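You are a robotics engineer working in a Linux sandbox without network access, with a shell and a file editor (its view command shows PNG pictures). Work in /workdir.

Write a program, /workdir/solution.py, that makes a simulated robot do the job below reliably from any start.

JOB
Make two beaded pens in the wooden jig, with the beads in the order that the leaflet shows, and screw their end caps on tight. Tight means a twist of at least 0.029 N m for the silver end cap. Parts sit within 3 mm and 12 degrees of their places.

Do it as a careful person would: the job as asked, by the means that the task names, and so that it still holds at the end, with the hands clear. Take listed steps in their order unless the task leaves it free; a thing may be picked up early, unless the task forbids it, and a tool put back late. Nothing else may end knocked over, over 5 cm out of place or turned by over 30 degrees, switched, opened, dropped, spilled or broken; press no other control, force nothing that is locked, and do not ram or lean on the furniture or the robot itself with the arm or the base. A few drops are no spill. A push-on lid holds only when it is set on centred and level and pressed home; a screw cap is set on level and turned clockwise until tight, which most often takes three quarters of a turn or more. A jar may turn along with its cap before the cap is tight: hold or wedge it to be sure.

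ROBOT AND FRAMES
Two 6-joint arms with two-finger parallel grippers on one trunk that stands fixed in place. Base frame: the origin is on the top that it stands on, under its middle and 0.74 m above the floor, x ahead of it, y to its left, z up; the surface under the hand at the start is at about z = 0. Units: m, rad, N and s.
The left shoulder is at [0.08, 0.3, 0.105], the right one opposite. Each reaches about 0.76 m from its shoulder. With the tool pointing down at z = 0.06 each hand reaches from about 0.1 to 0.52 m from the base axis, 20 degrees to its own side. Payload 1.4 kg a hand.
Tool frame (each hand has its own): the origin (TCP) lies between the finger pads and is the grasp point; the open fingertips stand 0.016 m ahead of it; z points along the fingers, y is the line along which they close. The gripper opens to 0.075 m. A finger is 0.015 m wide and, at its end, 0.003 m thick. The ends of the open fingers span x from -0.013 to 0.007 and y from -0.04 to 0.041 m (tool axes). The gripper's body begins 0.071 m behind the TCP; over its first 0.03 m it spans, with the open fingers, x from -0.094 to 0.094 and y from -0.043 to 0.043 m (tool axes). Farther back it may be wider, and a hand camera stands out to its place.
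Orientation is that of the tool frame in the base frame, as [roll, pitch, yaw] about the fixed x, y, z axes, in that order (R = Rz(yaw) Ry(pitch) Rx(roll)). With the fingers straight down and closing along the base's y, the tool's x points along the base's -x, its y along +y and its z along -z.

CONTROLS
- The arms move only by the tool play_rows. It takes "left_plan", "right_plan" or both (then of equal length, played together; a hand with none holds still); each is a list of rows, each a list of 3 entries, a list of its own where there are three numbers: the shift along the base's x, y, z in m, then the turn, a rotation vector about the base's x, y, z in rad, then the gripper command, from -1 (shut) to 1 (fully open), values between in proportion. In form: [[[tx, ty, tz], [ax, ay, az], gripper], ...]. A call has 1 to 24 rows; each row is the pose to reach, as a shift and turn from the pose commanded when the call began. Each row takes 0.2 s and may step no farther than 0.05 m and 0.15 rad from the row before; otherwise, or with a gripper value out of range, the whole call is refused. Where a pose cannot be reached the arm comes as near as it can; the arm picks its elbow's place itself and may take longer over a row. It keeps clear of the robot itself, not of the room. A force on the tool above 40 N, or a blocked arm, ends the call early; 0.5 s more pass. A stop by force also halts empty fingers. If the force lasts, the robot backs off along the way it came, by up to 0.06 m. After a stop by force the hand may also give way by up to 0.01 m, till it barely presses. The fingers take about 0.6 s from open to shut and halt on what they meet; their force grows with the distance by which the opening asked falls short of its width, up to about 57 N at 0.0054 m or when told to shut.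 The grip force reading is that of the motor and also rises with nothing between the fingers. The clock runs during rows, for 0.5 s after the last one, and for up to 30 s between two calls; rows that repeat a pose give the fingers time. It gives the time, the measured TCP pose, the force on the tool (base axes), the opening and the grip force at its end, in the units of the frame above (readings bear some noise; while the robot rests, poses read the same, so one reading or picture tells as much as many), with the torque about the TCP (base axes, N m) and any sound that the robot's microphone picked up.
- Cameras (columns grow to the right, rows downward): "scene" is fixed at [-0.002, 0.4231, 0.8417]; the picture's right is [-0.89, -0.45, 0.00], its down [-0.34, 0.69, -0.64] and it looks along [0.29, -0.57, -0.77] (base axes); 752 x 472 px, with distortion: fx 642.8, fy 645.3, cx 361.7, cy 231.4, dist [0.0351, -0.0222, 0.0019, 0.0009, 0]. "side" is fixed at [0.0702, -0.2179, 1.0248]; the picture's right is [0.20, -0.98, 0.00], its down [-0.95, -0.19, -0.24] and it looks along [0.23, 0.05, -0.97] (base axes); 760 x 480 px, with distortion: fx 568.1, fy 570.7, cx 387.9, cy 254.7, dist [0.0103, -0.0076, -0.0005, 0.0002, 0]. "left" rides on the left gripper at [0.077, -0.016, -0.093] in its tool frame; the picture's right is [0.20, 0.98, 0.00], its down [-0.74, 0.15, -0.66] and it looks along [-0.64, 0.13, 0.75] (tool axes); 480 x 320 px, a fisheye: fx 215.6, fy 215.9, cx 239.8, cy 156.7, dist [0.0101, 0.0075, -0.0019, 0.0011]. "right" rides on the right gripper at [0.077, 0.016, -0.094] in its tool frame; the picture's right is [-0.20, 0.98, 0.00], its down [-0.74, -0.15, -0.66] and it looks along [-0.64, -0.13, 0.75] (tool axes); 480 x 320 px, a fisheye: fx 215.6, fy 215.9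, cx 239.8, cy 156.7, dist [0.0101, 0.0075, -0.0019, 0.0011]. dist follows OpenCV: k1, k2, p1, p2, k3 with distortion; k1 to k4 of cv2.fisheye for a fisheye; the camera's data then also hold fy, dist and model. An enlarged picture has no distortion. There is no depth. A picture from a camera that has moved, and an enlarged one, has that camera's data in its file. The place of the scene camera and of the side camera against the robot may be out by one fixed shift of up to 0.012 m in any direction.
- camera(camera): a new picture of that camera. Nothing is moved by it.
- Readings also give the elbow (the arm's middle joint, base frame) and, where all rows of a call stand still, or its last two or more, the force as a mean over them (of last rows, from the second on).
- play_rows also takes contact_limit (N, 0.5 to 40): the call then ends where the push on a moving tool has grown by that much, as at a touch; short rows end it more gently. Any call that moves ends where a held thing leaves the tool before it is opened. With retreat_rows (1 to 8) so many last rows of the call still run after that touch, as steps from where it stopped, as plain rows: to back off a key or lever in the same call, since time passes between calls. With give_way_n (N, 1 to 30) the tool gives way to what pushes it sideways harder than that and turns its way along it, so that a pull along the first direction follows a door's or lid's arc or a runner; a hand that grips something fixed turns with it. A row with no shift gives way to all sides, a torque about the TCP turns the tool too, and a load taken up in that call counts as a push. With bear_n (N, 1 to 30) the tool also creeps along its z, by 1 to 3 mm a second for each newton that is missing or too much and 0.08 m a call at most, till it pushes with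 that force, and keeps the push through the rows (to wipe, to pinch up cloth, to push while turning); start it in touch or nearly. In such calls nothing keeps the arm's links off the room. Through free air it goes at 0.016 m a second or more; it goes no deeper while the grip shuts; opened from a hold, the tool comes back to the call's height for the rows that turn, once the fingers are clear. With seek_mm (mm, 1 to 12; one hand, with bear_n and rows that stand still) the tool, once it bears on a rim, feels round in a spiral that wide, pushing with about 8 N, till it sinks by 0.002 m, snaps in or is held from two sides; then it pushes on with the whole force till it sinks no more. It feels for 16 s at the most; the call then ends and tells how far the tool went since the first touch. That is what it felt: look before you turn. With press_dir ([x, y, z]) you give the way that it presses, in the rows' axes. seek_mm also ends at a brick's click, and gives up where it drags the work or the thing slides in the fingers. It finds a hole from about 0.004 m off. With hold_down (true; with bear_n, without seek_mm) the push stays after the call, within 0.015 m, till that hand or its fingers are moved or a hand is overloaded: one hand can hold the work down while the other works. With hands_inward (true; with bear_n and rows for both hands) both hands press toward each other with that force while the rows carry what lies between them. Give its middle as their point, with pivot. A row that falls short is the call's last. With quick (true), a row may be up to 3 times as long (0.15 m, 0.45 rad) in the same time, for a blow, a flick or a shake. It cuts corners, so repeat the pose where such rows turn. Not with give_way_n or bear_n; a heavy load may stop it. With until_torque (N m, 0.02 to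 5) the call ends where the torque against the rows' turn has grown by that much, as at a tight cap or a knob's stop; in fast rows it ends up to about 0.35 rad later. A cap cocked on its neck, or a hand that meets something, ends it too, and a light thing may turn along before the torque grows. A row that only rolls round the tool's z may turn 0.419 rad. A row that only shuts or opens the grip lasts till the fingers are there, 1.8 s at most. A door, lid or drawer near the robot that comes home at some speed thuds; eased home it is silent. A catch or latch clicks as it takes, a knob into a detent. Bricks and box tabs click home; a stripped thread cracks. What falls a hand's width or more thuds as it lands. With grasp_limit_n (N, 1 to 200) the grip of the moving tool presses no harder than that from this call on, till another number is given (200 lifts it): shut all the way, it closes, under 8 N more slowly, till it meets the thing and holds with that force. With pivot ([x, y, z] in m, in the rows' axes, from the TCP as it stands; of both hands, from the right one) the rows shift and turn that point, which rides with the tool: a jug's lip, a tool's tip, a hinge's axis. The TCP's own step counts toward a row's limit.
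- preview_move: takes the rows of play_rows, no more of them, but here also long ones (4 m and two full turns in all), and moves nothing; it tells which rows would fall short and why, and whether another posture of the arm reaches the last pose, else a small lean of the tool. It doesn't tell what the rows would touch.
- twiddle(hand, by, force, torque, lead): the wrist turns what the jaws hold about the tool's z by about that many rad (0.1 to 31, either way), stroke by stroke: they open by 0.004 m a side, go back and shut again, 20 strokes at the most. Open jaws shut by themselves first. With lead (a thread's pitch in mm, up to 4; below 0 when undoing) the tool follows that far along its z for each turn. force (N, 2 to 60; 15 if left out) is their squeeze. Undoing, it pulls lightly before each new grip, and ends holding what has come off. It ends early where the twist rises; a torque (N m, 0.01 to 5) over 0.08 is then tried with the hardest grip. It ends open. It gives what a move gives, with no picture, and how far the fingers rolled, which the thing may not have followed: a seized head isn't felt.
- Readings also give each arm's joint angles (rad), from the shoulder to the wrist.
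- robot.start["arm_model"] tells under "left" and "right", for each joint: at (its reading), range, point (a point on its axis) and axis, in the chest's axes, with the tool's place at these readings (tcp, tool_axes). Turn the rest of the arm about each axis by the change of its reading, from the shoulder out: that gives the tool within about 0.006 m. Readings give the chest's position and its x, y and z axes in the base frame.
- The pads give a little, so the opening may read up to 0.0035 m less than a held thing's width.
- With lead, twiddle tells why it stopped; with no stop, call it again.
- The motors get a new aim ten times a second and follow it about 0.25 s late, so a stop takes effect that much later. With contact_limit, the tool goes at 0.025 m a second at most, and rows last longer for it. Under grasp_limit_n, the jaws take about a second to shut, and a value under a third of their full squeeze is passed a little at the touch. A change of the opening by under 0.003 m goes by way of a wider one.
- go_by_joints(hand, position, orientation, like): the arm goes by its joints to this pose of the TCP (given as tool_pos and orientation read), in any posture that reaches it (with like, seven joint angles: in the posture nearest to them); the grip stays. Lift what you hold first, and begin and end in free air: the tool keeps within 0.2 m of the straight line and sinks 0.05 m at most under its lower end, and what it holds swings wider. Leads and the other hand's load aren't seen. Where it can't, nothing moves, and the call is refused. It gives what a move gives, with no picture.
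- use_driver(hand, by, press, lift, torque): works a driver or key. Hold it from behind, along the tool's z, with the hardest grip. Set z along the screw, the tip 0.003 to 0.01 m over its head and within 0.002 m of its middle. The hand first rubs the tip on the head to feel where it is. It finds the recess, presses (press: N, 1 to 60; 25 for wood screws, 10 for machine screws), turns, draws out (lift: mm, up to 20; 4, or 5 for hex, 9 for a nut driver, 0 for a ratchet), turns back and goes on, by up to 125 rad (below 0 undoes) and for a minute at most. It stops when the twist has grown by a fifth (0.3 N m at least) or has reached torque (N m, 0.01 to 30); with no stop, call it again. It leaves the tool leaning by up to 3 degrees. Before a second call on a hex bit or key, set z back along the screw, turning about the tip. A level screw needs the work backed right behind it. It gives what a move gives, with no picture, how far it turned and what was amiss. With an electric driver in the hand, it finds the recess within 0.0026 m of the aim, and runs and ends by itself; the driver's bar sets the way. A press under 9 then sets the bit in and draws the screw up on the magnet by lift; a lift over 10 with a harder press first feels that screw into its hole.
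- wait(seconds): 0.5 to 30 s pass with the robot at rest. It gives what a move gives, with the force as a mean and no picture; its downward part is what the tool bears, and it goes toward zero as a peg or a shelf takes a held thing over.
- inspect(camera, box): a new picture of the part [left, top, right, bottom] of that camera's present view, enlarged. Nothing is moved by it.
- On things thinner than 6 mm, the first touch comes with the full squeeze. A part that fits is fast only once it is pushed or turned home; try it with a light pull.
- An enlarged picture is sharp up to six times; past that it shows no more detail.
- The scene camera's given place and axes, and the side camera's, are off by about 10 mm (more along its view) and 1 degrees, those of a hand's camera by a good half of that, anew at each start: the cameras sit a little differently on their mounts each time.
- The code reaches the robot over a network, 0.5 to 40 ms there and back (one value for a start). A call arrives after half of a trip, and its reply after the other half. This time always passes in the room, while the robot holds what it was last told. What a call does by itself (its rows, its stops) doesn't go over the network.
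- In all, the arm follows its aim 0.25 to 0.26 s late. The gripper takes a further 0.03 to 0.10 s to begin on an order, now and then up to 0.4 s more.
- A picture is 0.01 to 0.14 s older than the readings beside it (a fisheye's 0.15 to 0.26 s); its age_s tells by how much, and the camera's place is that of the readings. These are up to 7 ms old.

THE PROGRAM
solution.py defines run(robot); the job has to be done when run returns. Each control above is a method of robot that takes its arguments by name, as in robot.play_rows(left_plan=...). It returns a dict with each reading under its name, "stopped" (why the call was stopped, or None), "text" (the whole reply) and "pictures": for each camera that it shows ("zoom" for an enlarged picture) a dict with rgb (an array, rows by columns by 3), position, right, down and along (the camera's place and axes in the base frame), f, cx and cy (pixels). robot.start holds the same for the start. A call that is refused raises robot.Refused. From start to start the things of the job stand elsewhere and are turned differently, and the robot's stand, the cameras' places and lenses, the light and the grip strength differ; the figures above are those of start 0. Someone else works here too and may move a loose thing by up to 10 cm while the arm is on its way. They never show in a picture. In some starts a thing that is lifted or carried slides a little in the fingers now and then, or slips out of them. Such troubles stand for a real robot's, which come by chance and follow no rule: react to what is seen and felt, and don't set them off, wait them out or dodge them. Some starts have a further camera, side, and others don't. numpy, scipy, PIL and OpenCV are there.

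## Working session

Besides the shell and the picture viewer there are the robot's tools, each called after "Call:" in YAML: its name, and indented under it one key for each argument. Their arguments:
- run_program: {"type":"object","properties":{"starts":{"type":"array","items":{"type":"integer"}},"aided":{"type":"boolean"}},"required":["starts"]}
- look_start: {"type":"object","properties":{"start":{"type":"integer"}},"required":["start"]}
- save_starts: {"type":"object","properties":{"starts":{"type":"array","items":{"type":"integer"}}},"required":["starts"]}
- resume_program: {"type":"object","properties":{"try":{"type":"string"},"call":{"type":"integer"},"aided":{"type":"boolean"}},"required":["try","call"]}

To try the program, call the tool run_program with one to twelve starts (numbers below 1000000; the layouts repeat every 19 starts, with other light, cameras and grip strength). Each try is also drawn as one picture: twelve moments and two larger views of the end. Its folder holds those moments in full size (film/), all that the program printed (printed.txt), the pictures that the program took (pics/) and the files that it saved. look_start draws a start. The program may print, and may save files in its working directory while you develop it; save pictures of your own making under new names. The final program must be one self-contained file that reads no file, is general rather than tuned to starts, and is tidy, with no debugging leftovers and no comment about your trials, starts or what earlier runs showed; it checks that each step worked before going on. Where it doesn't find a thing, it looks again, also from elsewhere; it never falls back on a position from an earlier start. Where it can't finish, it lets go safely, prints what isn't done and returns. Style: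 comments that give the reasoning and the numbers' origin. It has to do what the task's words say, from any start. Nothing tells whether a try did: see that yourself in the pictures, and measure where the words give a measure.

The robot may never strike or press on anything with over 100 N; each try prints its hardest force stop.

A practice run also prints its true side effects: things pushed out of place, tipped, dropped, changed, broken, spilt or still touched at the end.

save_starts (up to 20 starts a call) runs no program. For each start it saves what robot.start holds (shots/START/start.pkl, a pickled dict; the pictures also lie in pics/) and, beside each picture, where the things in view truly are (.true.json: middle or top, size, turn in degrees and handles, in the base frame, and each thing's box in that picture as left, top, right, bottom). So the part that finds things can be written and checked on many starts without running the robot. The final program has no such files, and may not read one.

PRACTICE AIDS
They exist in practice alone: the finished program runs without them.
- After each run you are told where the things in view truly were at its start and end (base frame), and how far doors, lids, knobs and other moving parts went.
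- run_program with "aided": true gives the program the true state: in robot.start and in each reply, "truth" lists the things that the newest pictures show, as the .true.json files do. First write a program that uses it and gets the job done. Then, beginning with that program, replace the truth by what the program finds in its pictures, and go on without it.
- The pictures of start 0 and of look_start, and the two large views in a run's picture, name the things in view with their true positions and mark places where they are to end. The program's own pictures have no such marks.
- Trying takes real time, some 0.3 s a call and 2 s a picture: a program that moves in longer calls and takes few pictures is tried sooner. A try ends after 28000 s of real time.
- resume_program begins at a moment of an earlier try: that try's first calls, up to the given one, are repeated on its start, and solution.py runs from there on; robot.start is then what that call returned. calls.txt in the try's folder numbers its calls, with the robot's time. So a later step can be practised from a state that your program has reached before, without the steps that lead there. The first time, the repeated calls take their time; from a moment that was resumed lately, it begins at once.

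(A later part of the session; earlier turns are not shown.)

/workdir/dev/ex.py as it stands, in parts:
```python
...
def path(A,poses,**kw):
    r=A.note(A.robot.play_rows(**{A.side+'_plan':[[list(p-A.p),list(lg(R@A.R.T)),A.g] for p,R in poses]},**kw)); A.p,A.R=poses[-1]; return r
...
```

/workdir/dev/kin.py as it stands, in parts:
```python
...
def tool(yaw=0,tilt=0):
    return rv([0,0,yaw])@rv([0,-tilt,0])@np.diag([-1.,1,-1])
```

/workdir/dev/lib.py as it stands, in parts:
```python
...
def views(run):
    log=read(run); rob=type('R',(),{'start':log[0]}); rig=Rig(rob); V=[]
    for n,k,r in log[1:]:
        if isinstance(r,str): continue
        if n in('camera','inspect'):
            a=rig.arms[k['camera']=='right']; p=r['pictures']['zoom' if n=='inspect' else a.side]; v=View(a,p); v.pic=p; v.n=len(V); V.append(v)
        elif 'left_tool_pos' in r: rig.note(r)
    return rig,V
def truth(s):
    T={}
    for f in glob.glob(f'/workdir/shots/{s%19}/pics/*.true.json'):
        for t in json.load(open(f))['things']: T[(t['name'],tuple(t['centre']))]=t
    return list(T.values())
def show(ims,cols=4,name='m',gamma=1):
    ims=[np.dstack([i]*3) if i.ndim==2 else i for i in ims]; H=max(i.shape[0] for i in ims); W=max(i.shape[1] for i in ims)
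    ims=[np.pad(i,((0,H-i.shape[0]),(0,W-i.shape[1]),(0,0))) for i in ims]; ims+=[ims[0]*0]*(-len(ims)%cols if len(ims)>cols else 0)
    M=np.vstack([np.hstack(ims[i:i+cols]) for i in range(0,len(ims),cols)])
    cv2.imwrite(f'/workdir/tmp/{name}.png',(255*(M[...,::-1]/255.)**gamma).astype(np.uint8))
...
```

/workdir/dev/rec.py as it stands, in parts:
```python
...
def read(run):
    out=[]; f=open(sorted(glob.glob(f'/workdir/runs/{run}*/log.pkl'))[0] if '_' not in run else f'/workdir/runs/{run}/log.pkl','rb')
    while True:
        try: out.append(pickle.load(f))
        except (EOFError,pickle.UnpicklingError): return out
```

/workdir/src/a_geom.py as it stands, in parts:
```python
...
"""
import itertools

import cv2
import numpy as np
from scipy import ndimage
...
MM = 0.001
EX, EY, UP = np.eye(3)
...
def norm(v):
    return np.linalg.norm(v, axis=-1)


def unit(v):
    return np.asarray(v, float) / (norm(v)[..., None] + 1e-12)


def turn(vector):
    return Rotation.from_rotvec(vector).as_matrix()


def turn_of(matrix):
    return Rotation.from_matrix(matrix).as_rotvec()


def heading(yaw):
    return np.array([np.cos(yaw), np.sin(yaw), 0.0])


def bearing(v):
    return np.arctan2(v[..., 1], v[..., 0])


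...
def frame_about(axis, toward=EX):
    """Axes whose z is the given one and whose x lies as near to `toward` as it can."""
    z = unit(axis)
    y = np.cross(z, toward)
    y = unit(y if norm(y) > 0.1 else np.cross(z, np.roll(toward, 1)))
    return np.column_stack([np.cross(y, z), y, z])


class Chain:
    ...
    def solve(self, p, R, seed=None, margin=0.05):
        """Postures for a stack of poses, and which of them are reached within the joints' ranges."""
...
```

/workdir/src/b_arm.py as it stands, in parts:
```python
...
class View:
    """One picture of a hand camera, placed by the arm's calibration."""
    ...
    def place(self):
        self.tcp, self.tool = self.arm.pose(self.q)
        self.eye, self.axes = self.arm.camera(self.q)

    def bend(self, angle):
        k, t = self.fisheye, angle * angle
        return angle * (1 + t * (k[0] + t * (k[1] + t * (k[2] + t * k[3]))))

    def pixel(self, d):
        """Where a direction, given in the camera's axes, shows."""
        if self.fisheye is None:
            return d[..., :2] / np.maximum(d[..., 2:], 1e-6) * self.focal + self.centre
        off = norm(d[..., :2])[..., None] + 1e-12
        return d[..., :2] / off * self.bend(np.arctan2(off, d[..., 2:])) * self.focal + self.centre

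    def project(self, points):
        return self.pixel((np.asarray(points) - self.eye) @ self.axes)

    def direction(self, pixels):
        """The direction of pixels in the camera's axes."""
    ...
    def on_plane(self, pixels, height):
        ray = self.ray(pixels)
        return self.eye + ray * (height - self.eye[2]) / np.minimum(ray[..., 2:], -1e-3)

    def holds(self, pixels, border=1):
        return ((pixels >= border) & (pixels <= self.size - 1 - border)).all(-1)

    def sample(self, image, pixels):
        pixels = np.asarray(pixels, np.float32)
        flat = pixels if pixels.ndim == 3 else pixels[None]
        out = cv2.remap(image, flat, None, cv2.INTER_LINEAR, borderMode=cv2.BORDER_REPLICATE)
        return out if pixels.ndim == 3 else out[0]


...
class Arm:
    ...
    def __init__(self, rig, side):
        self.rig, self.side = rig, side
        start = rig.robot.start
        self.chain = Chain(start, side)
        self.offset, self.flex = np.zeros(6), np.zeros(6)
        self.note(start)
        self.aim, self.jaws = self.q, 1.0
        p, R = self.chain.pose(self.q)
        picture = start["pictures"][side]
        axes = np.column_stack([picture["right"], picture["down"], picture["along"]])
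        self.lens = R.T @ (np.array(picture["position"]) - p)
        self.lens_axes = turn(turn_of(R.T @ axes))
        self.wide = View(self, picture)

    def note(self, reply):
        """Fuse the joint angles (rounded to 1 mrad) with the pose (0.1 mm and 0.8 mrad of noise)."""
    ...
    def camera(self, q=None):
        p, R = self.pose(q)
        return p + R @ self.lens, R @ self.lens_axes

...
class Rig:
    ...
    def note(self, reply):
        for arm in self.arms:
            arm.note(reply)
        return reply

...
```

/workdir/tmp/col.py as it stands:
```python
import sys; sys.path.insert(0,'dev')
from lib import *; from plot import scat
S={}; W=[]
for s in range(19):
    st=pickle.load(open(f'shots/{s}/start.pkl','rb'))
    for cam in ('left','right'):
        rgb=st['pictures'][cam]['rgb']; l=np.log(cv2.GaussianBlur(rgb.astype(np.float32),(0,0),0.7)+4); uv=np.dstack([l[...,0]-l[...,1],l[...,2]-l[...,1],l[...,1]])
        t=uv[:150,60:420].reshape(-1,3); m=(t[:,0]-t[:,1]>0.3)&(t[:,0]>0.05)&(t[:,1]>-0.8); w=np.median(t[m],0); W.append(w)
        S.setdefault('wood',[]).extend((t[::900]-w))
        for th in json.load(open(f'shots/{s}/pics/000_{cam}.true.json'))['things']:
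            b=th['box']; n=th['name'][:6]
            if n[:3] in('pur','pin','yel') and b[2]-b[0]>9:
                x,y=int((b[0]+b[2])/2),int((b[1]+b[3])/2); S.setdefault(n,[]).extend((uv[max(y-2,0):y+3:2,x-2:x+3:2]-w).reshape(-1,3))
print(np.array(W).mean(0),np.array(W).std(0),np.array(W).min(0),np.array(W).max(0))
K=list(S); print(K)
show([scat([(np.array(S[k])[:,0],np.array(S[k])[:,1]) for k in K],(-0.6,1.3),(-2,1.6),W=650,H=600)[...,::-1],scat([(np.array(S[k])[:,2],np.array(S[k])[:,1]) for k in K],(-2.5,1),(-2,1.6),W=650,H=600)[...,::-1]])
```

```bash
cd /workdir
grep -n "tool(" runs/013_start0/solution.py | head; python3 tmp/col.py; python3 - <<'E'
import sys; sys.path.insert(0,'dev')
from lib import truth
for s in range(19):
    for t in truth(s):
        if t['tilt']>5 and ('bead' in t['name'] or 'cap' in t['name']): print(s,t['name'],t['centre'],t['tilt'],t['yaw'],t['foot_top_z'])
E
python3 tmp/col.py >/dev/null
```

```text
7:    P=np.array([0.417,0.09,0.075]); Rt=tool(np.radians(5-30),0.8)
12:    H=np.array([0.3255,-0.0505,0.04]); Rt=tool(np.radians(-28),0.8)
15:    R.to([0.26,-0.16,0.10],tool(1.0,0.6),g=1,it=0)
2 silver end cap [0.448, -0.108, 0.007] 107 -5.0 [-0.003, 0.017]
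7 pink round bead [0.227, -0.044, 0.008] 54 93.0 [-0.005, 0.02]
10 black daisy bead [0.174, -0.241, 0.01] 102 -43.0 [-0.006, 0.026]
13 silver end cap [0.359, 0.371, 0.006] 90 -87.0 [-0.003, 0.016]
15 silver end cap [0.379, -0.166, 0.006] 90 166.0 [-0.002, 0.014]Traceback (most recent call last):
  File "/workdir/tmp/col.py", line 11, in <module>
    b=th['box']; n=th['name'][:6]
      ~~^^^^^^^
KeyError: 'box'
Traceback (most recent call last):
  File "/workdir/tmp/col.py", line 11, in <module>
    b=th['box']; n=th['name'][:6]
      ~~^^^^^^^
KeyError: 'box'
```

```bash
cd /workdir && sed -i "s/            b=th\['box'\]; n=/            b=th.get('box',[0]*4); n=/" tmp/col.py && python3 tmp/col.py; cat dev/plot.py
```

```text
[ 0.15 -0.31  4.77] [0.03 0.03 0.15] [ 0.08 -0.37  4.28] [ 0.2  -0.24  5.06]
['wood', 'purple', 'yellow', 'pink r']
import numpy as np,cv2
def scat(sets,xr,yr,title='',W=400,H=300):
    im=np.full((H,W,3),255,np.uint8); X=lambda x:int((x-xr[0])/(xr[1]-xr[0])*W); Y=lambda y:int(H-(y-yr[0])/(yr[1]-yr[0])*H)
    def st(r):
        s=10**np.floor(np.log10((r[1]-r[0])/2)); return s if (r[1]-r[0])/s<12 else s*2 if (r[1]-r[0])/s<16 else s*5
    for x in np.arange(np.ceil(xr[0]/st(xr))*st(xr),xr[1],st(xr)): cv2.line(im,(X(x),0),(X(x),H),(220,)*3 if abs(x)>1e-9 else (120,)*3); cv2.putText(im,'%g'%round(x,6),(X(x)+2,H-3),0,0.35,(0,0,0))
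    for y in np.arange(np.ceil(yr[0]/st(yr))*st(yr),yr[1],st(yr)): cv2.line(im,(0,Y(y)),(W,Y(y)),(220,)*3 if abs(y)>1e-9 else (120,)*3); cv2.putText(im,'%g'%round(y,6),(2,Y(y)-2),0,0.35,(0,0,0))
    for (x,y),c in zip(sets,[(0,0,255),(0,160,0),(255,0,0),(0,0,0),(200,0,200),(0,180,220)]):
        for a,b in zip(x,y): cv2.circle(im,(X(a),Y(b)),2,c,-1)
    cv2.putText(im,title,(30,14),0,0.5,(0,0,0)); cv2.rectangle(im,(0,0),(W-1,H-1),(0,0,0)); return im
```

View /workdir/tmp/m.png

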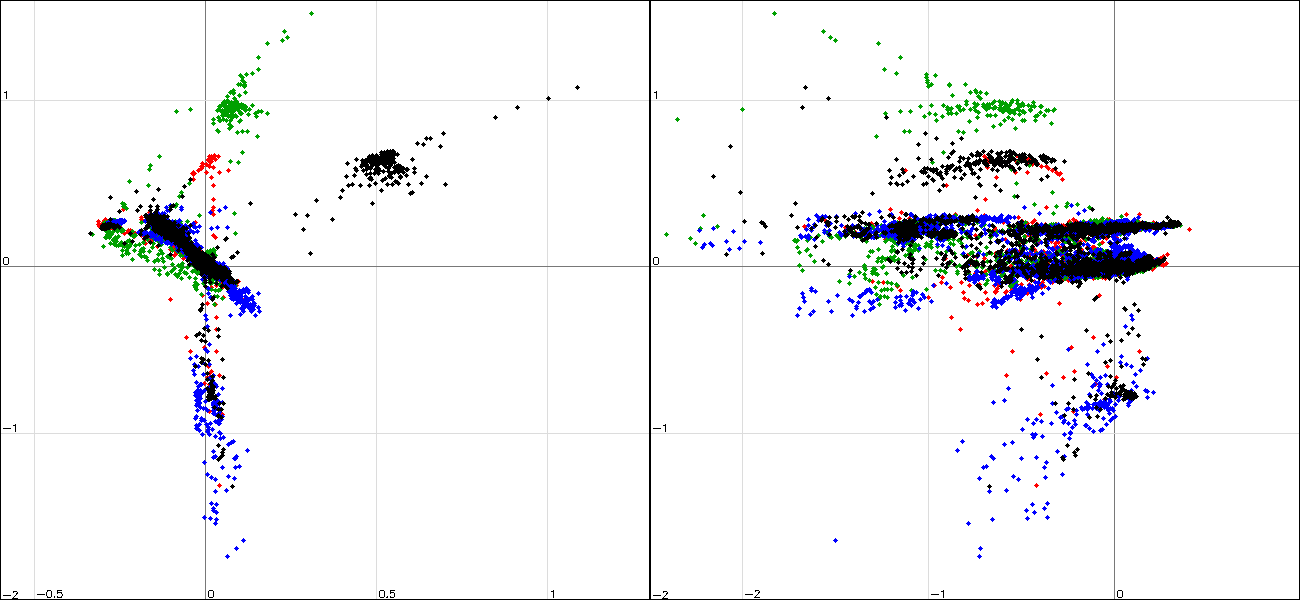

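```bash
cd /workdir && cat > tmp/a.py <<'E'
import sys; sys.path.insert(0,'dev')
from lib import *
ims=[]
for r in ('024_start2','024_start13'):
    rig,V=views(r); ims+=[v.rgb[::-1,::-1] for v in V[:2]+V[4:6]]
    print([a.lens*1000 for a in rig.arms],[v.width for v in V[:6]], V[0].pic.keys(), V[0].focal,V[0].centre)
show(ims,4,gamma=0.6)
E
python3 tmp/a.py
```

```text
[array([ 77.63, -17.03, -93.41]), array([ 77.55,  15.7 , -93.65])] [0.075, 0.075, 0.075, 0.075, 0.0222, 0.0224] dict_keys(['position', 'right', 'down', 'along', 'f', 'cx', 'cy', 'age_s', 'rgb']) [1139.5 1139.5] [600.7 332.8]
[array([ 74.34, -16.3 , -90.9 ]), array([ 77.21,  15.44, -93.89])] [0.0749, 0.0749, 0.075, 0.075, 0.0226, 0.0226] dict_keys(['position', 'right', 'down', 'along', 'f', 'cx', 'cy', 'age_s', 'rgb']) [1130. 1130.] [610.3 344. ]
```

View /workdir/tmp/m.png

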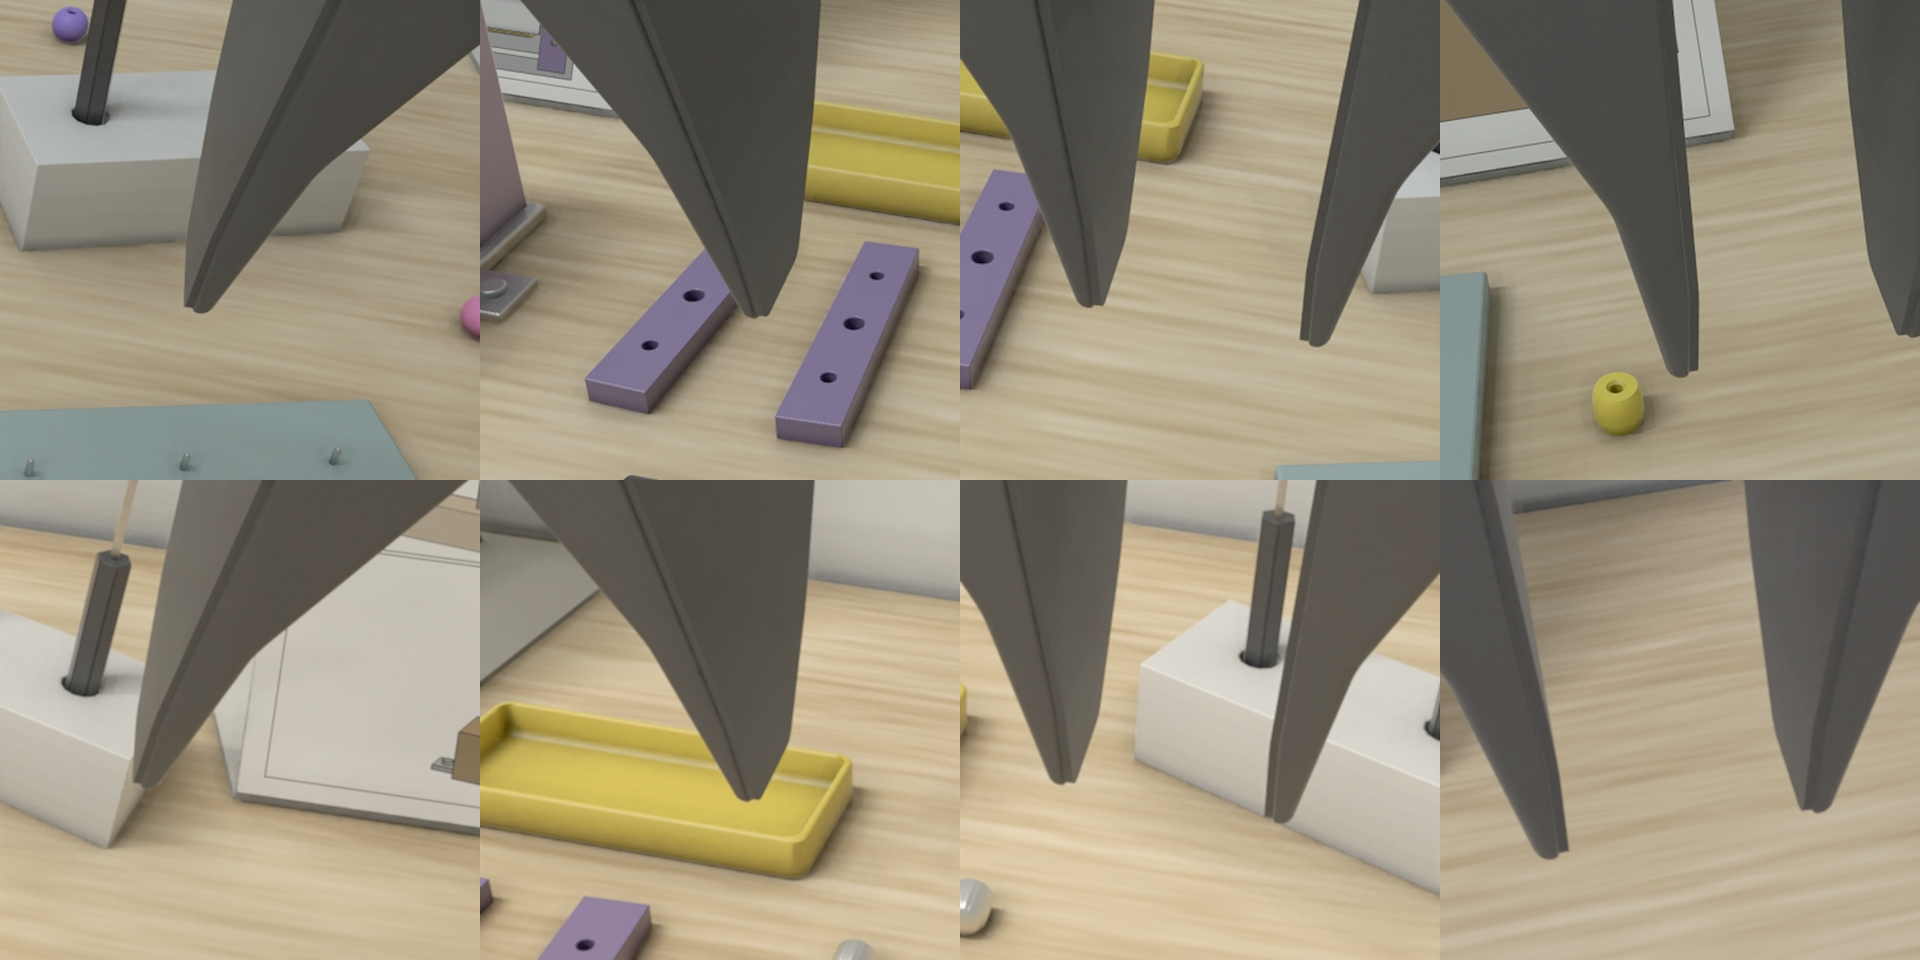

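```bash
cd /workdir && cat > src/c_shape.py <<'E'


# ---------------------------------------------------------------- shapes and their outlines

def ring(radius, height, count=48):
    angle = np.arange(count) * 2 * np.pi / count
    return np.column_stack([radius * np.cos(angle), radius * np.sin(angle), np.full(count, height)])


class Kind:
    """A kind of small part: a body of revolution about its bore, measured in pictures (mm)."""

    def __init__(self, name, profile, colour=None):
        self.name, self.colour = name, colour
        profile = np.array(profile) * MM
        self.body = np.concatenate([ring(r, z) for r, z in profile])
        self.radius, self.height = profile[:, 0].max(), np.ptp(profile[:, 1])
        self.ends = profile[[0, -1]]


def bulge(diameter, height, end):
    """Profile of a bead whose side is an arc from end face to end face."""
    sag = (diameter - end) / 2
    arc = (height ** 2 / 4 + sag ** 2) / (2 * sag)
    return [(diameter / 2 - arc + np.sqrt(arc ** 2 - z ** 2), z) for z in np.linspace(-height / 2, height / 2, 13)]


# Colours are log(red / green) and log(blue / green) less those of the table, which cancels a camera's cast.
GREY, BOARD, JIG_WOOD = (-0.12, 0.24), (-0.28, 0.24), (0.10, -0.20)
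PURPLE = Kind("purple bead", bulge(19, 15, 11.7), (0.08, 0.95))
DAISY = Kind("daisy bead", bulge(22, 18, 12.6))
YELLOW = Kind("yellow bead", bulge(16, 14, 11.5), (0.02, -0.85))
PINK = Kind("pink bead", bulge(17, 13, 11.0), (0.52, 0.62))
CAP = Kind("end cap", [(6.4, -6.5), (6.4, 3.5), (6.0, 4.8), (4.8, 5.8), (3.0, 6.3), (0.1, 6.5)])
BEADS = (PURPLE, DAISY, YELLOW, PINK)       # the leaflet's order, from the barrel up
MOUTH = 3 * MM                              # radius of the chamfer round each bore

# A finger as two convex pieces, in tool axes, with y counted outward from the face of its pad.
PAD_CORNER = np.array([7, 0, 15]) * MM
FINGER_TIP = np.array([(7, 0, 15), (-4.5, 0, 15), (-20, 0, -2), (7, 0, -12), (7, 1, 15.6), (7, 2.2, 16),
                       (7, 3.3, 15.4), (-4.5, 3.3, 15.4), (7, 9, -12), (-24, 6, -6)]) * MM
FINGER_ROOT = np.array([(7, 0, -12), (7, 9, -12), (-20, 0, -2), (-24, 6, -6), (-53, 0, -36), (-53, 12, -36),
                        (7, 0, -60), (7, 38, -50), (-100, 0, -58), (-100, 20, -58)]) * MM


def on_finger(points, side, width):
    return points * [1, side, 1] + EY * side * width / 2


def hull(pixels):
    return cv2.convexHull(np.asarray(pixels, np.float32))[:, 0].astype(float)


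def trace(corners, closed=True, step=3.0):
    """An outline: rows of x, y and the normal, evenly along a line; outward for a hull."""
    corners = np.r_[corners, corners[:1]] if closed else corners
    legs = np.diff(corners, axis=0)
    run = np.r_[0, np.cumsum(norm(legs))]
    at = np.arange(step / 2, run[-1], step)
    leg = np.searchsorted(run, at) - 1
    along = unit(legs[leg])
    return np.c_[corners[leg] + along * (at - run[leg])[:, None], along[:, 1], -along[:, 0]]


def outside(outline, covers, margin=3.0):
    """The part of an outline that none of the convex covers hides."""
    for corners in covers:
        along = unit(np.roll(corners, -1, 0) - corners)
        normal = np.c_[along[:, 1], -along[:, 0]]
        outline = outline[(outline[:, :2] @ normal.T - (corners * normal).sum(1)).max(1) > margin]
    return outline


def finger_covers(view, tcp, tool, width, sides=(-1, 1)):
    return [hull(view.project(tcp + on_finger(piece, side, width) @ tool.T))
            for side in sides for piece in (FINGER_TIP, FINGER_ROOT)]


def part_outline(view, kind, centre, axis=UP, mouth=True):
    """The silhouette of a part and, if an open end faces the camera, the mouth of its bore."""
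    axes = frame_about(axis)
    outline = trace(hull(view.project(centre + kind.body @ axes.T)))
    facing = unit(view.eye - centre) @ axis
    if mouth and (facing < -0.25 or facing > 0.25 and kind is not CAP):
        circle = ring(MOUTH, np.sign(facing) * kind.height / 2)
        outline = np.r_[outline, trace(hull(view.project(centre + circle @ axes.T)))]
    return outline


class Edges:
    """The edges of a picture, and the fitting of outlines to them."""

    BINS = 16
    FAINT = 0.008       # a slope of log brightness (per px) a little above the wood's grain

    def __init__(self, view):
        self.view = view
        image = np.log(cv2.GaussianBlur(view.rgb.astype(np.float32), (0, 0), 1.4) + 20)
        gx, gy = (cv2.Sobel(image, -1, *order, scale=1 / 8) for order in ((1, 0), (0, 1)))
        a, b = (gx * gx - gy * gy).mean(2), 2 * (gx * gy).mean(2)
        slope, angle = np.sqrt(np.hypot(a, b)), np.arctan2(b, a) / 2
        normal = np.dstack([np.cos(angle), np.sin(angle)])
        normal *= np.where(normal[..., 0] * gx.sum(2) + normal[..., 1] * gy.sum(2) < 0, -1, 1)[..., None]
        grid = np.dstack(np.meshgrid(*map(np.arange, view.size)))
        ahead, behind = view.sample(slope, grid + normal), view.sample(slope, grid - normal)
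        crest = (slope > ahead) & (slope >= behind) & (slope > self.FAINT / 2)
        slope, ahead, behind = slope[crest], ahead[crest], behind[crest]
        self.cells, self.normals = grid[crest], normal[crest]
        self.points = self.cells + self.normals * ((ahead - behind) / (4 * slope - 2 * ahead - 2 * behind))[:, None]
        self.weights = slope ** 2 / (slope ** 2 + self.FAINT ** 2)
        self.tree = cKDTree(np.c_[self.points, 6 * self.normals])
        self.maps = {}

    def map(self, index, dark):
        """How near each pixel is to an edge with the given normal."""
        key = (index % (self.BINS if dark else self.BINS // 2), dark)
        if key not in self.maps:
            agree = self.normals @ heading(index * 2 * np.pi / self.BINS)[:2]
            image = np.zeros(self.view.size[::-1], np.float32)
            image[self.cells[:, 1], self.cells[:, 0]] = \
                self.weights * np.clip(((agree if dark else np.abs(agree)) - 0.88) / 0.07, 0, 1)
            self.maps[key] = cv2.GaussianBlur(cv2.dilate(image, np.ones((3, 3))), (0, 0), 0.9)
        return self.maps[key]

    def votes(self, outline, reach, dark):
        """The share of the outline that lies on edges, for each shift up to reach."""
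        total = np.zeros((2 * reach + 1, 2 * reach + 1), np.float32)
        bins = np.round(bearing(outline[:, 2:]) * self.BINS / (2 * np.pi)).astype(int)
        for (x, y), index in zip(np.round(outline[:, :2]).astype(int) - reach, bins):
            patch = self.map(index, dark)[max(y, 0):max(y + len(total), 0), max(x, 0):max(x + len(total), 0)]
            total[max(-y, 0):, max(-x, 0):][:patch.shape[0], :patch.shape[1]] += patch
        return total / len(outline)

    def nearest(self, outline, dark):
        """For each point of an outline, how far along its normal the nearest like edge is, and its weight."""
        found = [self.tree.query(outline * [1, 1, 6 * sign, 6 * sign]) for sign in ((1,) if dark else (1, -1))]
        index = np.choose(np.argmin([f[0] for f in found], 0), [f[1] for f in found])
        gap = self.points[index] - outline[:, :2]
        agree = np.abs((self.normals[index] * outline[:, 2:]).sum(1))
        return (gap * outline[:, 2:]).sum(1), self.weights[index] * (agree > 0.9) * (norm(gap) < 4)

    def fit(self, outline, anchor, reach, grow=0.0, swing=0.0, dark=False):
        """Shift the outline onto the edges, scaling and turning it about the anchor within grow and swing.

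        With dark, the inside has to be the darker side. Returns the anchor's new place, the scale,
        the turn, and the share of the outline that was found (0 to 1).
        """
        outline = outline[self.view.holds(outline[:, :2], 3)]
        if len(outline) < 8 or len(self.points) < 8:
            return Fit(anchor, 1.0, 0.0, 0.0)
        spot, normal = (outline[:, :2] - anchor) @ [1, 1j], outline[:, 2:] @ [1, 1j]
        extent, reach = np.abs(spot).max(), int(reach)

        def placed(shift, warp):
            rows = np.c_[spot * np.exp(warp) + shift, normal * np.exp(1j * warp.imag)]
            return rows.view(float) + np.r_[anchor, 0, 0]

        def tried(limit):
            return np.linspace(-limit, limit, 1 + 2 * int(limit * extent / 3 + 0.7)) * (limit * extent > 0.9)

        lure = 1 - 0.12 * (np.hypot(*np.mgrid[-reach:reach + 1, -reach:reach + 1]) / reach) ** 2
        best = -1
        for option in (tried(grow)[:, None] + 1j * tried(swing)).ravel():
            votes = self.votes(placed(0, option)[::1 + len(spot) // 150], reach, dark) * lure
            if votes.max() > best:
                y, x = np.unravel_index(votes.argmax(), votes.shape)
                best, warp, shift = votes.max(), option, x - reach + 1j * (y - reach)
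        firmness = np.diag([0.05, 0.05, 1 / (grow + 1e-5) ** 2, 1 / (swing + 1e-5) ** 2])
        for slack in (2.0, 1.5, 1.0, 0.8, 0.8):
            now = placed(shift, warp)
            gap, weight = self.nearest(now, dark)
            weight = weight / (1 + (gap / slack) ** 2)
            lever = spot * np.conj(normal)
            J = np.c_[now[:, 2:], lever.real, -lever.imag]
            step = np.linalg.solve(J.T * weight @ J + firmness,
                                   J.T @ (weight * gap) - firmness @ [0, 0, warp.real, warp.imag])
            shift, warp = shift + step[0] + 1j * step[1], warp + step[2] + 1j * step[3]
        gap, weight = self.nearest(placed(shift, warp), dark)
        return Fit(anchor + [shift.real, shift.imag], np.exp(warp.real), warp.imag,
                   np.mean(weight * np.exp(-(gap / 1.5) ** 2)))


Fit = namedtuple("Fit", "pixel scale turn share")
E
python3 - <<'E'
import re
p='/workdir/src/a_geom.py'; s=open(p).read()
s=s.replace("import itertools\n","import itertools\nfrom collections import namedtuple\nfrom functools import cached_property\n"); open(p,'w').write(s)
p='/workdir/src/b_arm.py'; s=open(p).read()
s=s.replace('''    def bend(self, angle):''','''    @cached_property
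    def edges(self):
        return Edges(self)

    @cached_property
    def logs(self):
        """log(red / green), log(blue / green) and log(green) of each pixel."""
        r, g, b = cv2.split(np.log(cv2.GaussianBlur(self.rgb.astype(np.float32), (0, 0), 0.7) + 4))
        return np.dstack([r - g, b - g, g])

    def tint(self):
        return self.logs - self.arm.wood

    def bend(self, angle):''')
open(p,'w').write(s)
E
cat >> dev/lib.py <<'E'
def draw(v,ol,f=None,anchor=None,im=None,col=(0,255,0)):
    im=v.rgb.copy() if im is None else im; p=ol[:,:2]
    if f is not None:
        z=((p-anchor)@[1,1j])*f.scale*np.exp(1j*f.turn); p=np.c_[z.real,z.imag]+f.pixel
    for x,y in np.round(p).astype(int):
        if 0<=x<im.shape[1] and 0<=y<im.shape[0]: im[y,x]=col
    return im
def label(im,t,y=14):
    im=np.ascontiguousarray(im); cv2.putText(im,t,(3,y),0,0.45,(255,255,0),1,cv2.LINE_AA); return im
def crop(im,c,h,k=1):
    c=np.round(c).astype(int); im=np.pad(im,((h*4,h*4),(h*4,h*4),(0,0))); c=np.clip(c+4*h,h,np.array(im.shape[1::-1])-h)
    return cv2.resize(im[c[1]-h:c[1]+h,c[0]-h:c[0]+h][::-1,::-1],None,fx=k,fy=k,interpolation=cv2.INTER_NEAREST if k>=1 else cv2.INTER_AREA)
E
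cat > tmp/a.py <<'E'
import sys; sys.path.insert(0,'dev')
from lib import *
ims=[]
for r in ('024_start2','024_start13','024_start10'):
    rig,V=views(r)
    for v,sides in zip(V[:6],[(-1,),(1,),(-1,),(1,),(-1,1),(-1,1)]):
      for s in sides:
        a=v.project(v.tcp+v.tool@on_finger(PAD_CORNER,s,v.width))
        ol=trace(hull(v.project(v.tcp+on_finger(FINGER_TIP,s,v.width)@v.tool.T))); ol=ol[norm(ol[:,:2]-a)<110]
        t=time.time(); f=v.edges.fit(ol,a,170,grow=0.0,swing=0.05,dark=True); print(f,f.pixel-a,time.time()-t)
        ims.append(label(crop(draw(v,ol,f,a),f.pixel+[0,50],110),'%.2f'%f.share))
show(ims,8,gamma=0.7)
E
python3 tmp/a.py | tail -8
```

```text
Fit(pixel=array([288.06, 188.92]), scale=np.float64(0.9999999969873863), turn=np.float64(-0.053368973587299105), share=np.float64(0.5392852114477674)) [ 0.02 55.18] 0.06253218650817871
Fit(pixel=array([216.05, 131.58]), scale=np.float64(0.9999999935297957), turn=np.float64(0.029381903375570236), share=np.float64(0.6691594282036263)) [-9.07 10.19] 0.061936140060424805
Fit(pixel=array([235.15, 137.97]), scale=np.float64(0.9999999913658197), turn=np.float64(-0.01391845056043601), share=np.float64(0.8119015838081904)) [-19.14  10.58] 0.0672767162322998
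Fit(pixel=array([185.76, 149.87]), scale=np.float64(0.9999999946494447), turn=np.float64(-0.0013115709660400916), share=np.float64(0.6150868360371918)) [-7.06 14.03] 0.0589594841003418
Fit(pixel=array([158.55, 130.86]), scale=np.float64(0.9999999981858869), turn=np.float64(-0.06230758844044173), share=np.float64(0.5693529249371911)) [12.15 31.57] 0.06000638008117676
Fit(pixel=array([361.08, 155.35]), scale=np.float64(1.000000000913658), turn=np.float64(0.02876019827900937), share=np.float64(0.5849665038858358)) [ 2.24 18.43] 0.02431964874267578
Fit(pixel=array([104.14, 145.04]), scale=np.float64(0.9999999878112589), turn=np.float64(-0.015984855192607398), share=np.float64(0.7024307699406852)) [-15.2   13.55] 0.07464838027954102
Fit(pixel=array([321.23, 119.17]), scale=np.float64(1.0000000029524727), turn=np.float64(0.034107753758742206), share=np.float64(0.5661359245349253)) [-8.79 24.52] 0.02510666847229004
```

View /workdir/tmp/m.png

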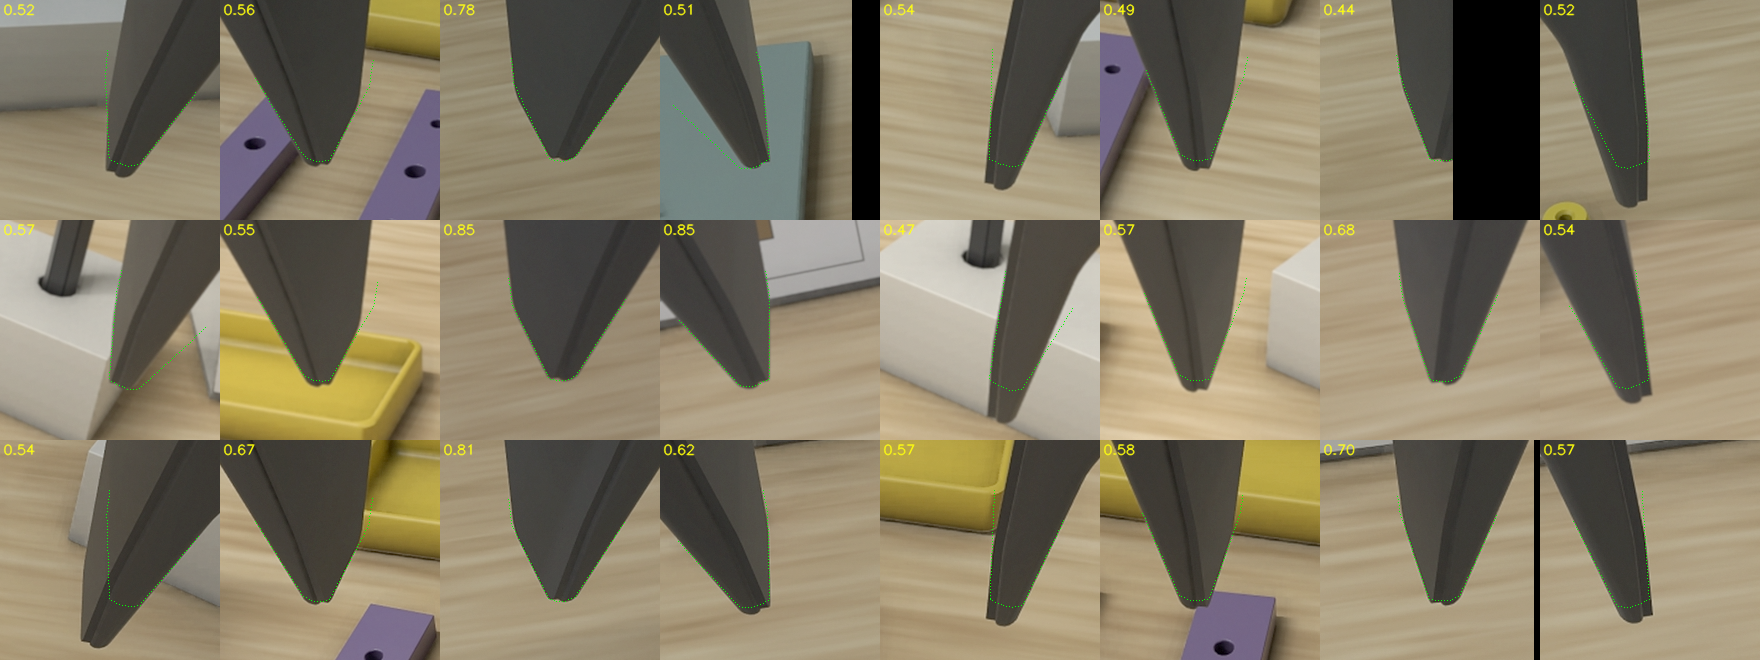

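```bash
cd /workdir && python3 - <<'E'
p='/workdir/src/b_arm.py'; s=open(p).read()
s=s.replace('''        self.offset, self.flex = np.zeros(6), np.zeros(6)
        self.note(start)''','''        self.note(start)''')
s=s.replace('''        self.lens = R.T @ (np.array(picture["position"]) - p)
        self.lens_axes = turn(turn_of(R.T @ axes))
        self.wide = View(self, picture)
''','''        self.mount = R.T @ (np.array(picture["position"]) - p), turn(turn_of(R.T @ axes))
        self.correct(np.zeros(18))
        self.wide = View(self, picture)
        self.wood = None

    def correct(self, errors):
        """Take on the joints' offsets, their flex under gravity, and the camera's shift and turn."""
        self.errors, self.offset, self.flex = errors, errors[:6], errors[6:12]
        self.lens, self.lens_axes = self.mount[0] + errors[12:15], turn(errors[15:]) @ self.mount[1]
''')
open(p,'w').write(s)
E
cat > src/d_calib.py <<'E'


# ---------------------------------------------------------------- calibration

BOARD_TOP = 10 * MM
Sighting = namedtuple("Sighting", "view direction spread")      # in the camera's axes; spread in rad


def wood_colour(views):
    """The table's colour as this camera renders it: the median of all brownish pixels."""
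    logs = np.concatenate([view.logs[:150:3, 60:-60:3].reshape(-1, 3) for view in views])
    brown = (logs[:, 0] > 0.03) & (logs[:, 0] - logs[:, 1] > 0.3) & (logs[:, 1] > -0.7)
    return np.median(logs[brown], 0)


def like(tint, colour, spread):
    """How near each pixel's colour is to the given one, from 0 to 1."""
    return np.exp(-0.5 * ((tint[..., 0] - colour[0]) ** 2 + (tint[..., 1] - colour[1]) ** 2) / spread ** 2)


def bare(tint):
    """Pixels that show the table or a bead board."""
    red, blue, light = np.moveaxis(tint, -1, 0)
    wood = (np.abs(red + 0.5 * blue) < 0.06) & (blue > -0.14) & (blue < 0.12)
    return (wood | (like(tint, BOARD, 0.07) > 0.5) & (red < -0.21)) & (light > -1.0)


def share_of(tint, colour):
    """How much of each pixel is of a strong colour, whatever dull colour it is blended with."""
    red, blue = tint[..., 0], tint[..., 1]
    along = (red * colour[0] + blue * colour[1]) / (colour[0] ** 2 + colour[1] ** 2)
    across = (red * colour[1] - blue * colour[0]) / np.hypot(*colour)
    return along * (np.abs(across) < 0.1 + 0.16 * along) * (tint[..., 2] > -1.9)


def coloured_beads(view, kind):
    """Pixels of the round patches of a bead's colour and size that have the table round them."""
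    tint = view.tint()
    share, table = share_of(tint, kind.colour), bare(tint)
    count, labels, stats, centres = cv2.connectedComponentsWithStats((share > 0.5).astype(np.uint8))
    found = []
    for label in range(1, count):
        if stats[label, 4] < 12 or not view.holds(centres[label], stats[label, 2:4].max() / 2 + 2):
            continue
        patch = np.zeros_like(labels, np.uint8)
        cv2.fillConvexPoly(patch, hull(np.argwhere(labels == label)[:, ::-1]).astype(int), 1)
        pixels = np.argwhere(patch)[:, ::-1]
        centre = pixels.mean(0)
        expected = hull(view.project(view.on_plane(centre, kind.height / 2) + kind.body))
        thin, long = np.sqrt(np.linalg.eigvalsh(np.cov(pixels.T)))
        round_it = cv2.dilate(patch, np.ones((11, 11))) > cv2.dilate(patch, np.ones((5, 5)))
        if 0.55 < len(pixels) / (cv2.contourArea(expected.astype(np.float32)) + 1e-6) < 1.7 and long < 1.45 * thin \
                and share[labels == label].max() > 0.78 and table[round_it].mean() > 0.4:
            found.append(centre)
    return found


def fingertip(view, side, reach):
    """Where the corner of a finger's pad shows in its own hand's camera."""
    corner = view.project(view.tcp + view.tool @ on_finger(PAD_CORNER, side, view.width))
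    outline = trace(finger_covers(view, view.tcp, view.tool, view.width, [side])[0], step=1.5)
    return view.edges.fit(outline[norm(outline[:, :2] - corner) < 40], corner, reach, swing=0.1, dark=True)


class Calibration:
    """Bundle adjustment of both arms' errors against things that are seen from several postures."""

    # Expected sizes: offsets of 2 to 6 degrees in all, flex per kg m, the mount's shift and turn.
    SPREAD = np.r_[[0.04] * 6, 0.001, 0.03, 0.04, 0.08, 0.05, 0.05, [0.007] * 3, [0.012] * 3]

    def __init__(self, rig):
        self.arms = rig.arms
        self.tips = []      # (point in the tool's axes, sighting)

    def solve(self, marks, slack=1.0):
        """Fit the arms and the places of the marks: things with a centre, sightings and a known height."""
        groups = []
        for arm in self.arms:
            seen = [(i, s) for i, mark in enumerate(marks) for s in mark.sightings if s.view.arm is arm]
            tips = [(point, s) for point, s in self.tips if s.view.arm is arm]
            both = [s for _, s in seen + tips]
            groups.append((np.array([i for i, _ in seen], int), np.reshape([s.view.q for _, s in seen], (-1, 6)),
                           np.reshape([point for point, _ in tips], (-1, 3)),
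                           np.reshape([s.direction for s in both], (-1, 3)), np.array([s.spread for s in both])))
        heights, leeway = np.array([mark.expected_height() for mark in marks]).T
        start = np.r_[self.arms[0].errors, self.arms[1].errors, np.ravel([mark.centre for mark in marks])]

        def misses(x):
            centres, out = x[36:].reshape(-1, 3), []
            for arm, errors, (index, q, tips, directions, spreads) in zip(self.arms, x[:36].reshape(2, 18), groups):
                arm.correct(errors)
                eye, axes = arm.camera(q)
                towards = np.r_[np.einsum("ni,nij->nj", centres[index] - eye, axes), (tips - arm.lens) @ arm.lens_axes]
                miss = (unit(towards) - directions)[:, :2] / spreads[:, None]
                # Cauchy's loss, so that a false or moved thing does not pull on the rest.
                size = norm(miss)[:, None] / (2 * slack) + 1e-9
                out += [(miss * np.sqrt(np.log1p(size ** 2)) / size).ravel(), errors / self.SPREAD]
            return np.concatenate(out + [(centres[:, 2] - heights) / leeway])

        scale = np.r_[self.SPREAD, self.SPREAD, np.full(3 * len(marks), 0.01)]
        x = least_squares(misses, start, x_scale=scale, method="lm", max_nfev=12 * len(start)).x
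        misses(x)
        for mark, centre in zip(marks, x[36:].reshape(-1, 3)):
            mark.centre = centre


class Part:
    """A bead or cap as far as it is known."""

    def __init__(self, kind, centre, sightings=()):
        self.kind, self.centre, self.sightings = kind, centre, list(sightings)
        self.axis, self.floor = UP, None

    def expected_height(self):
        """The height of its middle, and how far that may be off."""
        if self.floor is None:
            return self.kind.height / 2 + BOARD_TOP / 3, 5 * MM
        return self.floor + self.kind.height / 2, 0.5 * MM


def gather(kind, sightings, radius):
    """Group sightings by where their rays come down: the fullest group first, one sighting a view."""
    parts, height = [], kind.height / 2 + BOARD_TOP / 3
    while len(sightings) > 1:
        eyes = np.array([s.view.eye for s in sightings])
        rays = np.array([s.view.axes @ s.direction for s in sightings])
        spots = eyes + rays * ((height - eyes[:, 2]) / rays[:, 2])[:, None]
        apart = norm(np.cross(spots[:, None] - eyes, rays))
        weight = np.exp(-(apart / radius) ** 2)
        best = weight.sum(1).argmax()
        members = {id(sightings[i].view): i for i in np.argsort(-apart[best]) if apart[best, i] < 1.5 * radius}
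        members = list(members.values())
        if len(members) < 2:
            break
        parts.append(Part(kind, np.median(spots[members], 0), [sightings[i] for i in members]))
        sightings = [s for i, s in enumerate(sightings) if i not in members]
    return parts
E
cat > tmp/a.py <<'E'
import sys; sys.path.insert(0,'dev')
from lib import *
def calib(r,pr=True):
    rig,V=views(r); W=[v for v in V if v.fisheye is not None]; cal=Calibration(rig); t0=time.time()
    for a in rig.arms: a.wood=wood_colour([v for v in W if v.arm is a])
    FV=[(v,s) for v,sides in zip(V[:6],[(-1,),(1,),(-1,),(1,),(-1,1),(-1,1)]) for s in sides]
    S={k:[Sighting(v,v.direction(p),0.002) for v in W for p in coloured_beads(v,k)] for k in BEADS if k.colour}
    for rad,slack in ((0.04,8),(0.015,3),(0.008,1),(0.008,1)):
        F=[fingertip(v,s,170 if slack>3 else 20) for v,s in FV]
        cal.tips=[(on_finger(PAD_CORNER,s,v.width),Sighting(v,v.direction(f.pixel),0.001)) for (v,s),f in zip(FV,F) if f.share>0.4]
        P=[p for k in S for p in gather(k,S[k],rad)[:2]]
        if slack==1:
            for p in P: p.floor=BOARD_TOP*(old[np.argmin(norm(old-p.centre)),2]-p.kind.height/2>BOARD_TOP/2)
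        cal.solve(P,slack); old=np.array([p.centre for p in P])
        for v in V: v.place()
    T=truth(int(r.split('start')[1]))
    if pr:
      print(r,time.time()-t0,[len(S[k]) for k in S],np.array([f.share for f in F]))
      for p in P:
        t=min(T,key=lambda t:norm(t['centre']-p.centre)); e=np.array([norm(unit((p.centre-s.view.eye)@s.view.axes)-s.direction) for s in p.sightings])*1000
        print('  ',p.kind.name,len(p.sightings),(p.centre-t['centre'])*1000,'med %.1f max %.1f mrad'%(np.median(e),e.max()))
      for a in rig.arms: print('  ',(a.errors*1000).round(0))
      print('   tips',np.array([norm(unit((p-s.view.arm.lens)@s.view.arm.lens_axes)-s.direction) for p,s in cal.tips])*1000)
    return rig,V,W,P,FV,cal
if __name__=='__main__':
  ims=[]
  for r in ('024_start2','024_start13','024_start10','024_start14'):
    rig,V,W,P,FV,cal=calib(r)
    for v,s in FV:
        a=v.project(v.tcp+v.tool@on_finger(PAD_CORNER,s,v.width)); im=None
        for c in finger_covers(v,v.tcp,v.tool,v.width,[s]): im=draw(v,trace(c),im=im)
        ims.append(crop(im,a+[0,90],115))
  show(ims,8,gamma=0.7)
E
python3 tmp/a.py
```

```text
024_start2 4.141628265380859 [15, 18, 22] [0.74 0.8  0.91 0.66 0.65 0.76 0.91 0.65]
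   purple bead 9 [ 2.64 -0.21 -0.05] med 3.2 max 16.1 mrad
   purple bead 6 [-2.98 -6.36 -0.46] med 3.9 max 15.9 mrad
   yellow bead 10 [ 1.18  3.09 -0.39] med 3.8 max 22.6 mrad
   yellow bead 8 [ 3.14 -0.39 -0.15] med 8.4 max 14.4 mrad
   pink bead 12 [-0.82  0.18 -0.53] med 4.0 max 13.6 mrad
   pink bead 10 [ 2.78  0.97 -0.39] med 2.0 max 19.8 mrad
   [ -8.   6.  -0. -23. -24. -21.   0.   5. -10.  50. -10.   1.  10.  -1.  -4.   1.  -9.  -4.]
   [ 13. -10.   4. -24.   2.  14.   0.  22.  -1. -15.  12.   1.   4.  11.  -3.   0. -18.  -5.]
   tips [0.58 0.4  0.4  0.22 0.28 0.41 1.11 3.44]
024_start13 8.178522825241089 [14, 9, 18] [0.66 0.95 0.91 0.78 0.65 0.77 0.76 0.68]
   purple bead 11 [11.34 -0.11 -0.61] med 1.5 max 10.4 mrad
   purple bead 3 [13.81 -4.33  9.33] med 2.4 max 10.3 mrad
   yellow bead 5 [15.94 -0.88  0.24] med 2.9 max 5.1 mrad
   yellow bead 4 [16.82  5.13  9.88] med 7.0 max 8.9 mrad
   pink bead 11 [13.77  1.8  -0.54] med 2.2 max 10.1 mrad
   pink bead 7 [16.18  0.05 -0.29] med 3.3 max 7.3 mrad
   [-13.  28. -26. -50. -41. -29.   0.  10. -17.  62.   6.   0.  17.  -4.  -9.  -2. -29.   7.]
   [-15.  10. -22. -19. -23.   4.   0.  -4.  -9.  -3.  16.   0.  -3.  -2.   8.  -1.  -8.   1.]
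   tips [0.55 0.21 0.27 0.24 5.28 2.06 0.7  0.7 ]
024_start10 10.66974401473999 [23, 18, 26] [0.75 0.92 0.91 0.77 0.65 0.78 0.78 0.65]
   purple bead 14 [-12.14  -2.62   0.3 ] med 2.5 max 9.3 mrad
   purple bead 9 [-13.81  -2.07   8.23] med 5.2 max 13.3 mrad
   yellow bead 12 [-7.77 -1.95 -0.39] med 3.4 max 8.6 mrad
   yellow bead 6 [-14.17  -0.58   9.74] med 2.4 max 14.5 mrad
   pink bead 14 [-11.11  -1.64   0.22] med 2.0 max 8.9 mrad
   pink bead 12 [-12.05  -3.61  -0.19] med 2.3 max 9.9 mrad
   [  2.  24. -40.  65.  21. -20.   0. -12. -18.  35.  -8.   1.   5.  -2.  -6.   3.   3.   2.]
   [ -8.  36. -26.  86.   3. -21.   0. -19. -31. 101.  17.  -1.   0.  -0.   3. -10.  -6.  -5.]
   tips [0.16 0.21 0.41 0.09 0.18 0.42 0.36 0.12]
024_start14 6.019439220428467 [14, 23, 19] [0.74 0.92 0.91 0.75 0.77 0.82 0.81 0.66]
   purple bead 7 [-16.47  18.01  -0.38] med 3.4 max 9.4 mrad
   purple bead 7 [-3.5   1.57 -0.42] med 3.0 max 15.9 mrad
   yellow bead 14 [-8.15  2.88 -0.43] med 2.4 max 12.4 mrad
   yellow bead 9 [-14.29   7.05   0.11] med 3.3 max 8.6 mrad
   pink bead 10 [-10.46   2.65  -0.45] med 1.5 max 10.8 mrad
   pink bead 9 [-14.04   4.31  -0.45] med 1.8 max 6.4 mrad
   [-31.   9.   5.  84.  -7. -30.   0.  -6.  -9.  52.  -1.   0.   5.  -4.   6.  -6. -16.  -2.]
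   [ 31.  10.  -9.  25.  24. -25.   0.  -3.  -3.  -7.  15.  -0.   1.   2.   7.   3.  -8.  -2.]
   tips [0.24 0.38 0.39 0.14 4.04 0.52 0.39 0.23]
```

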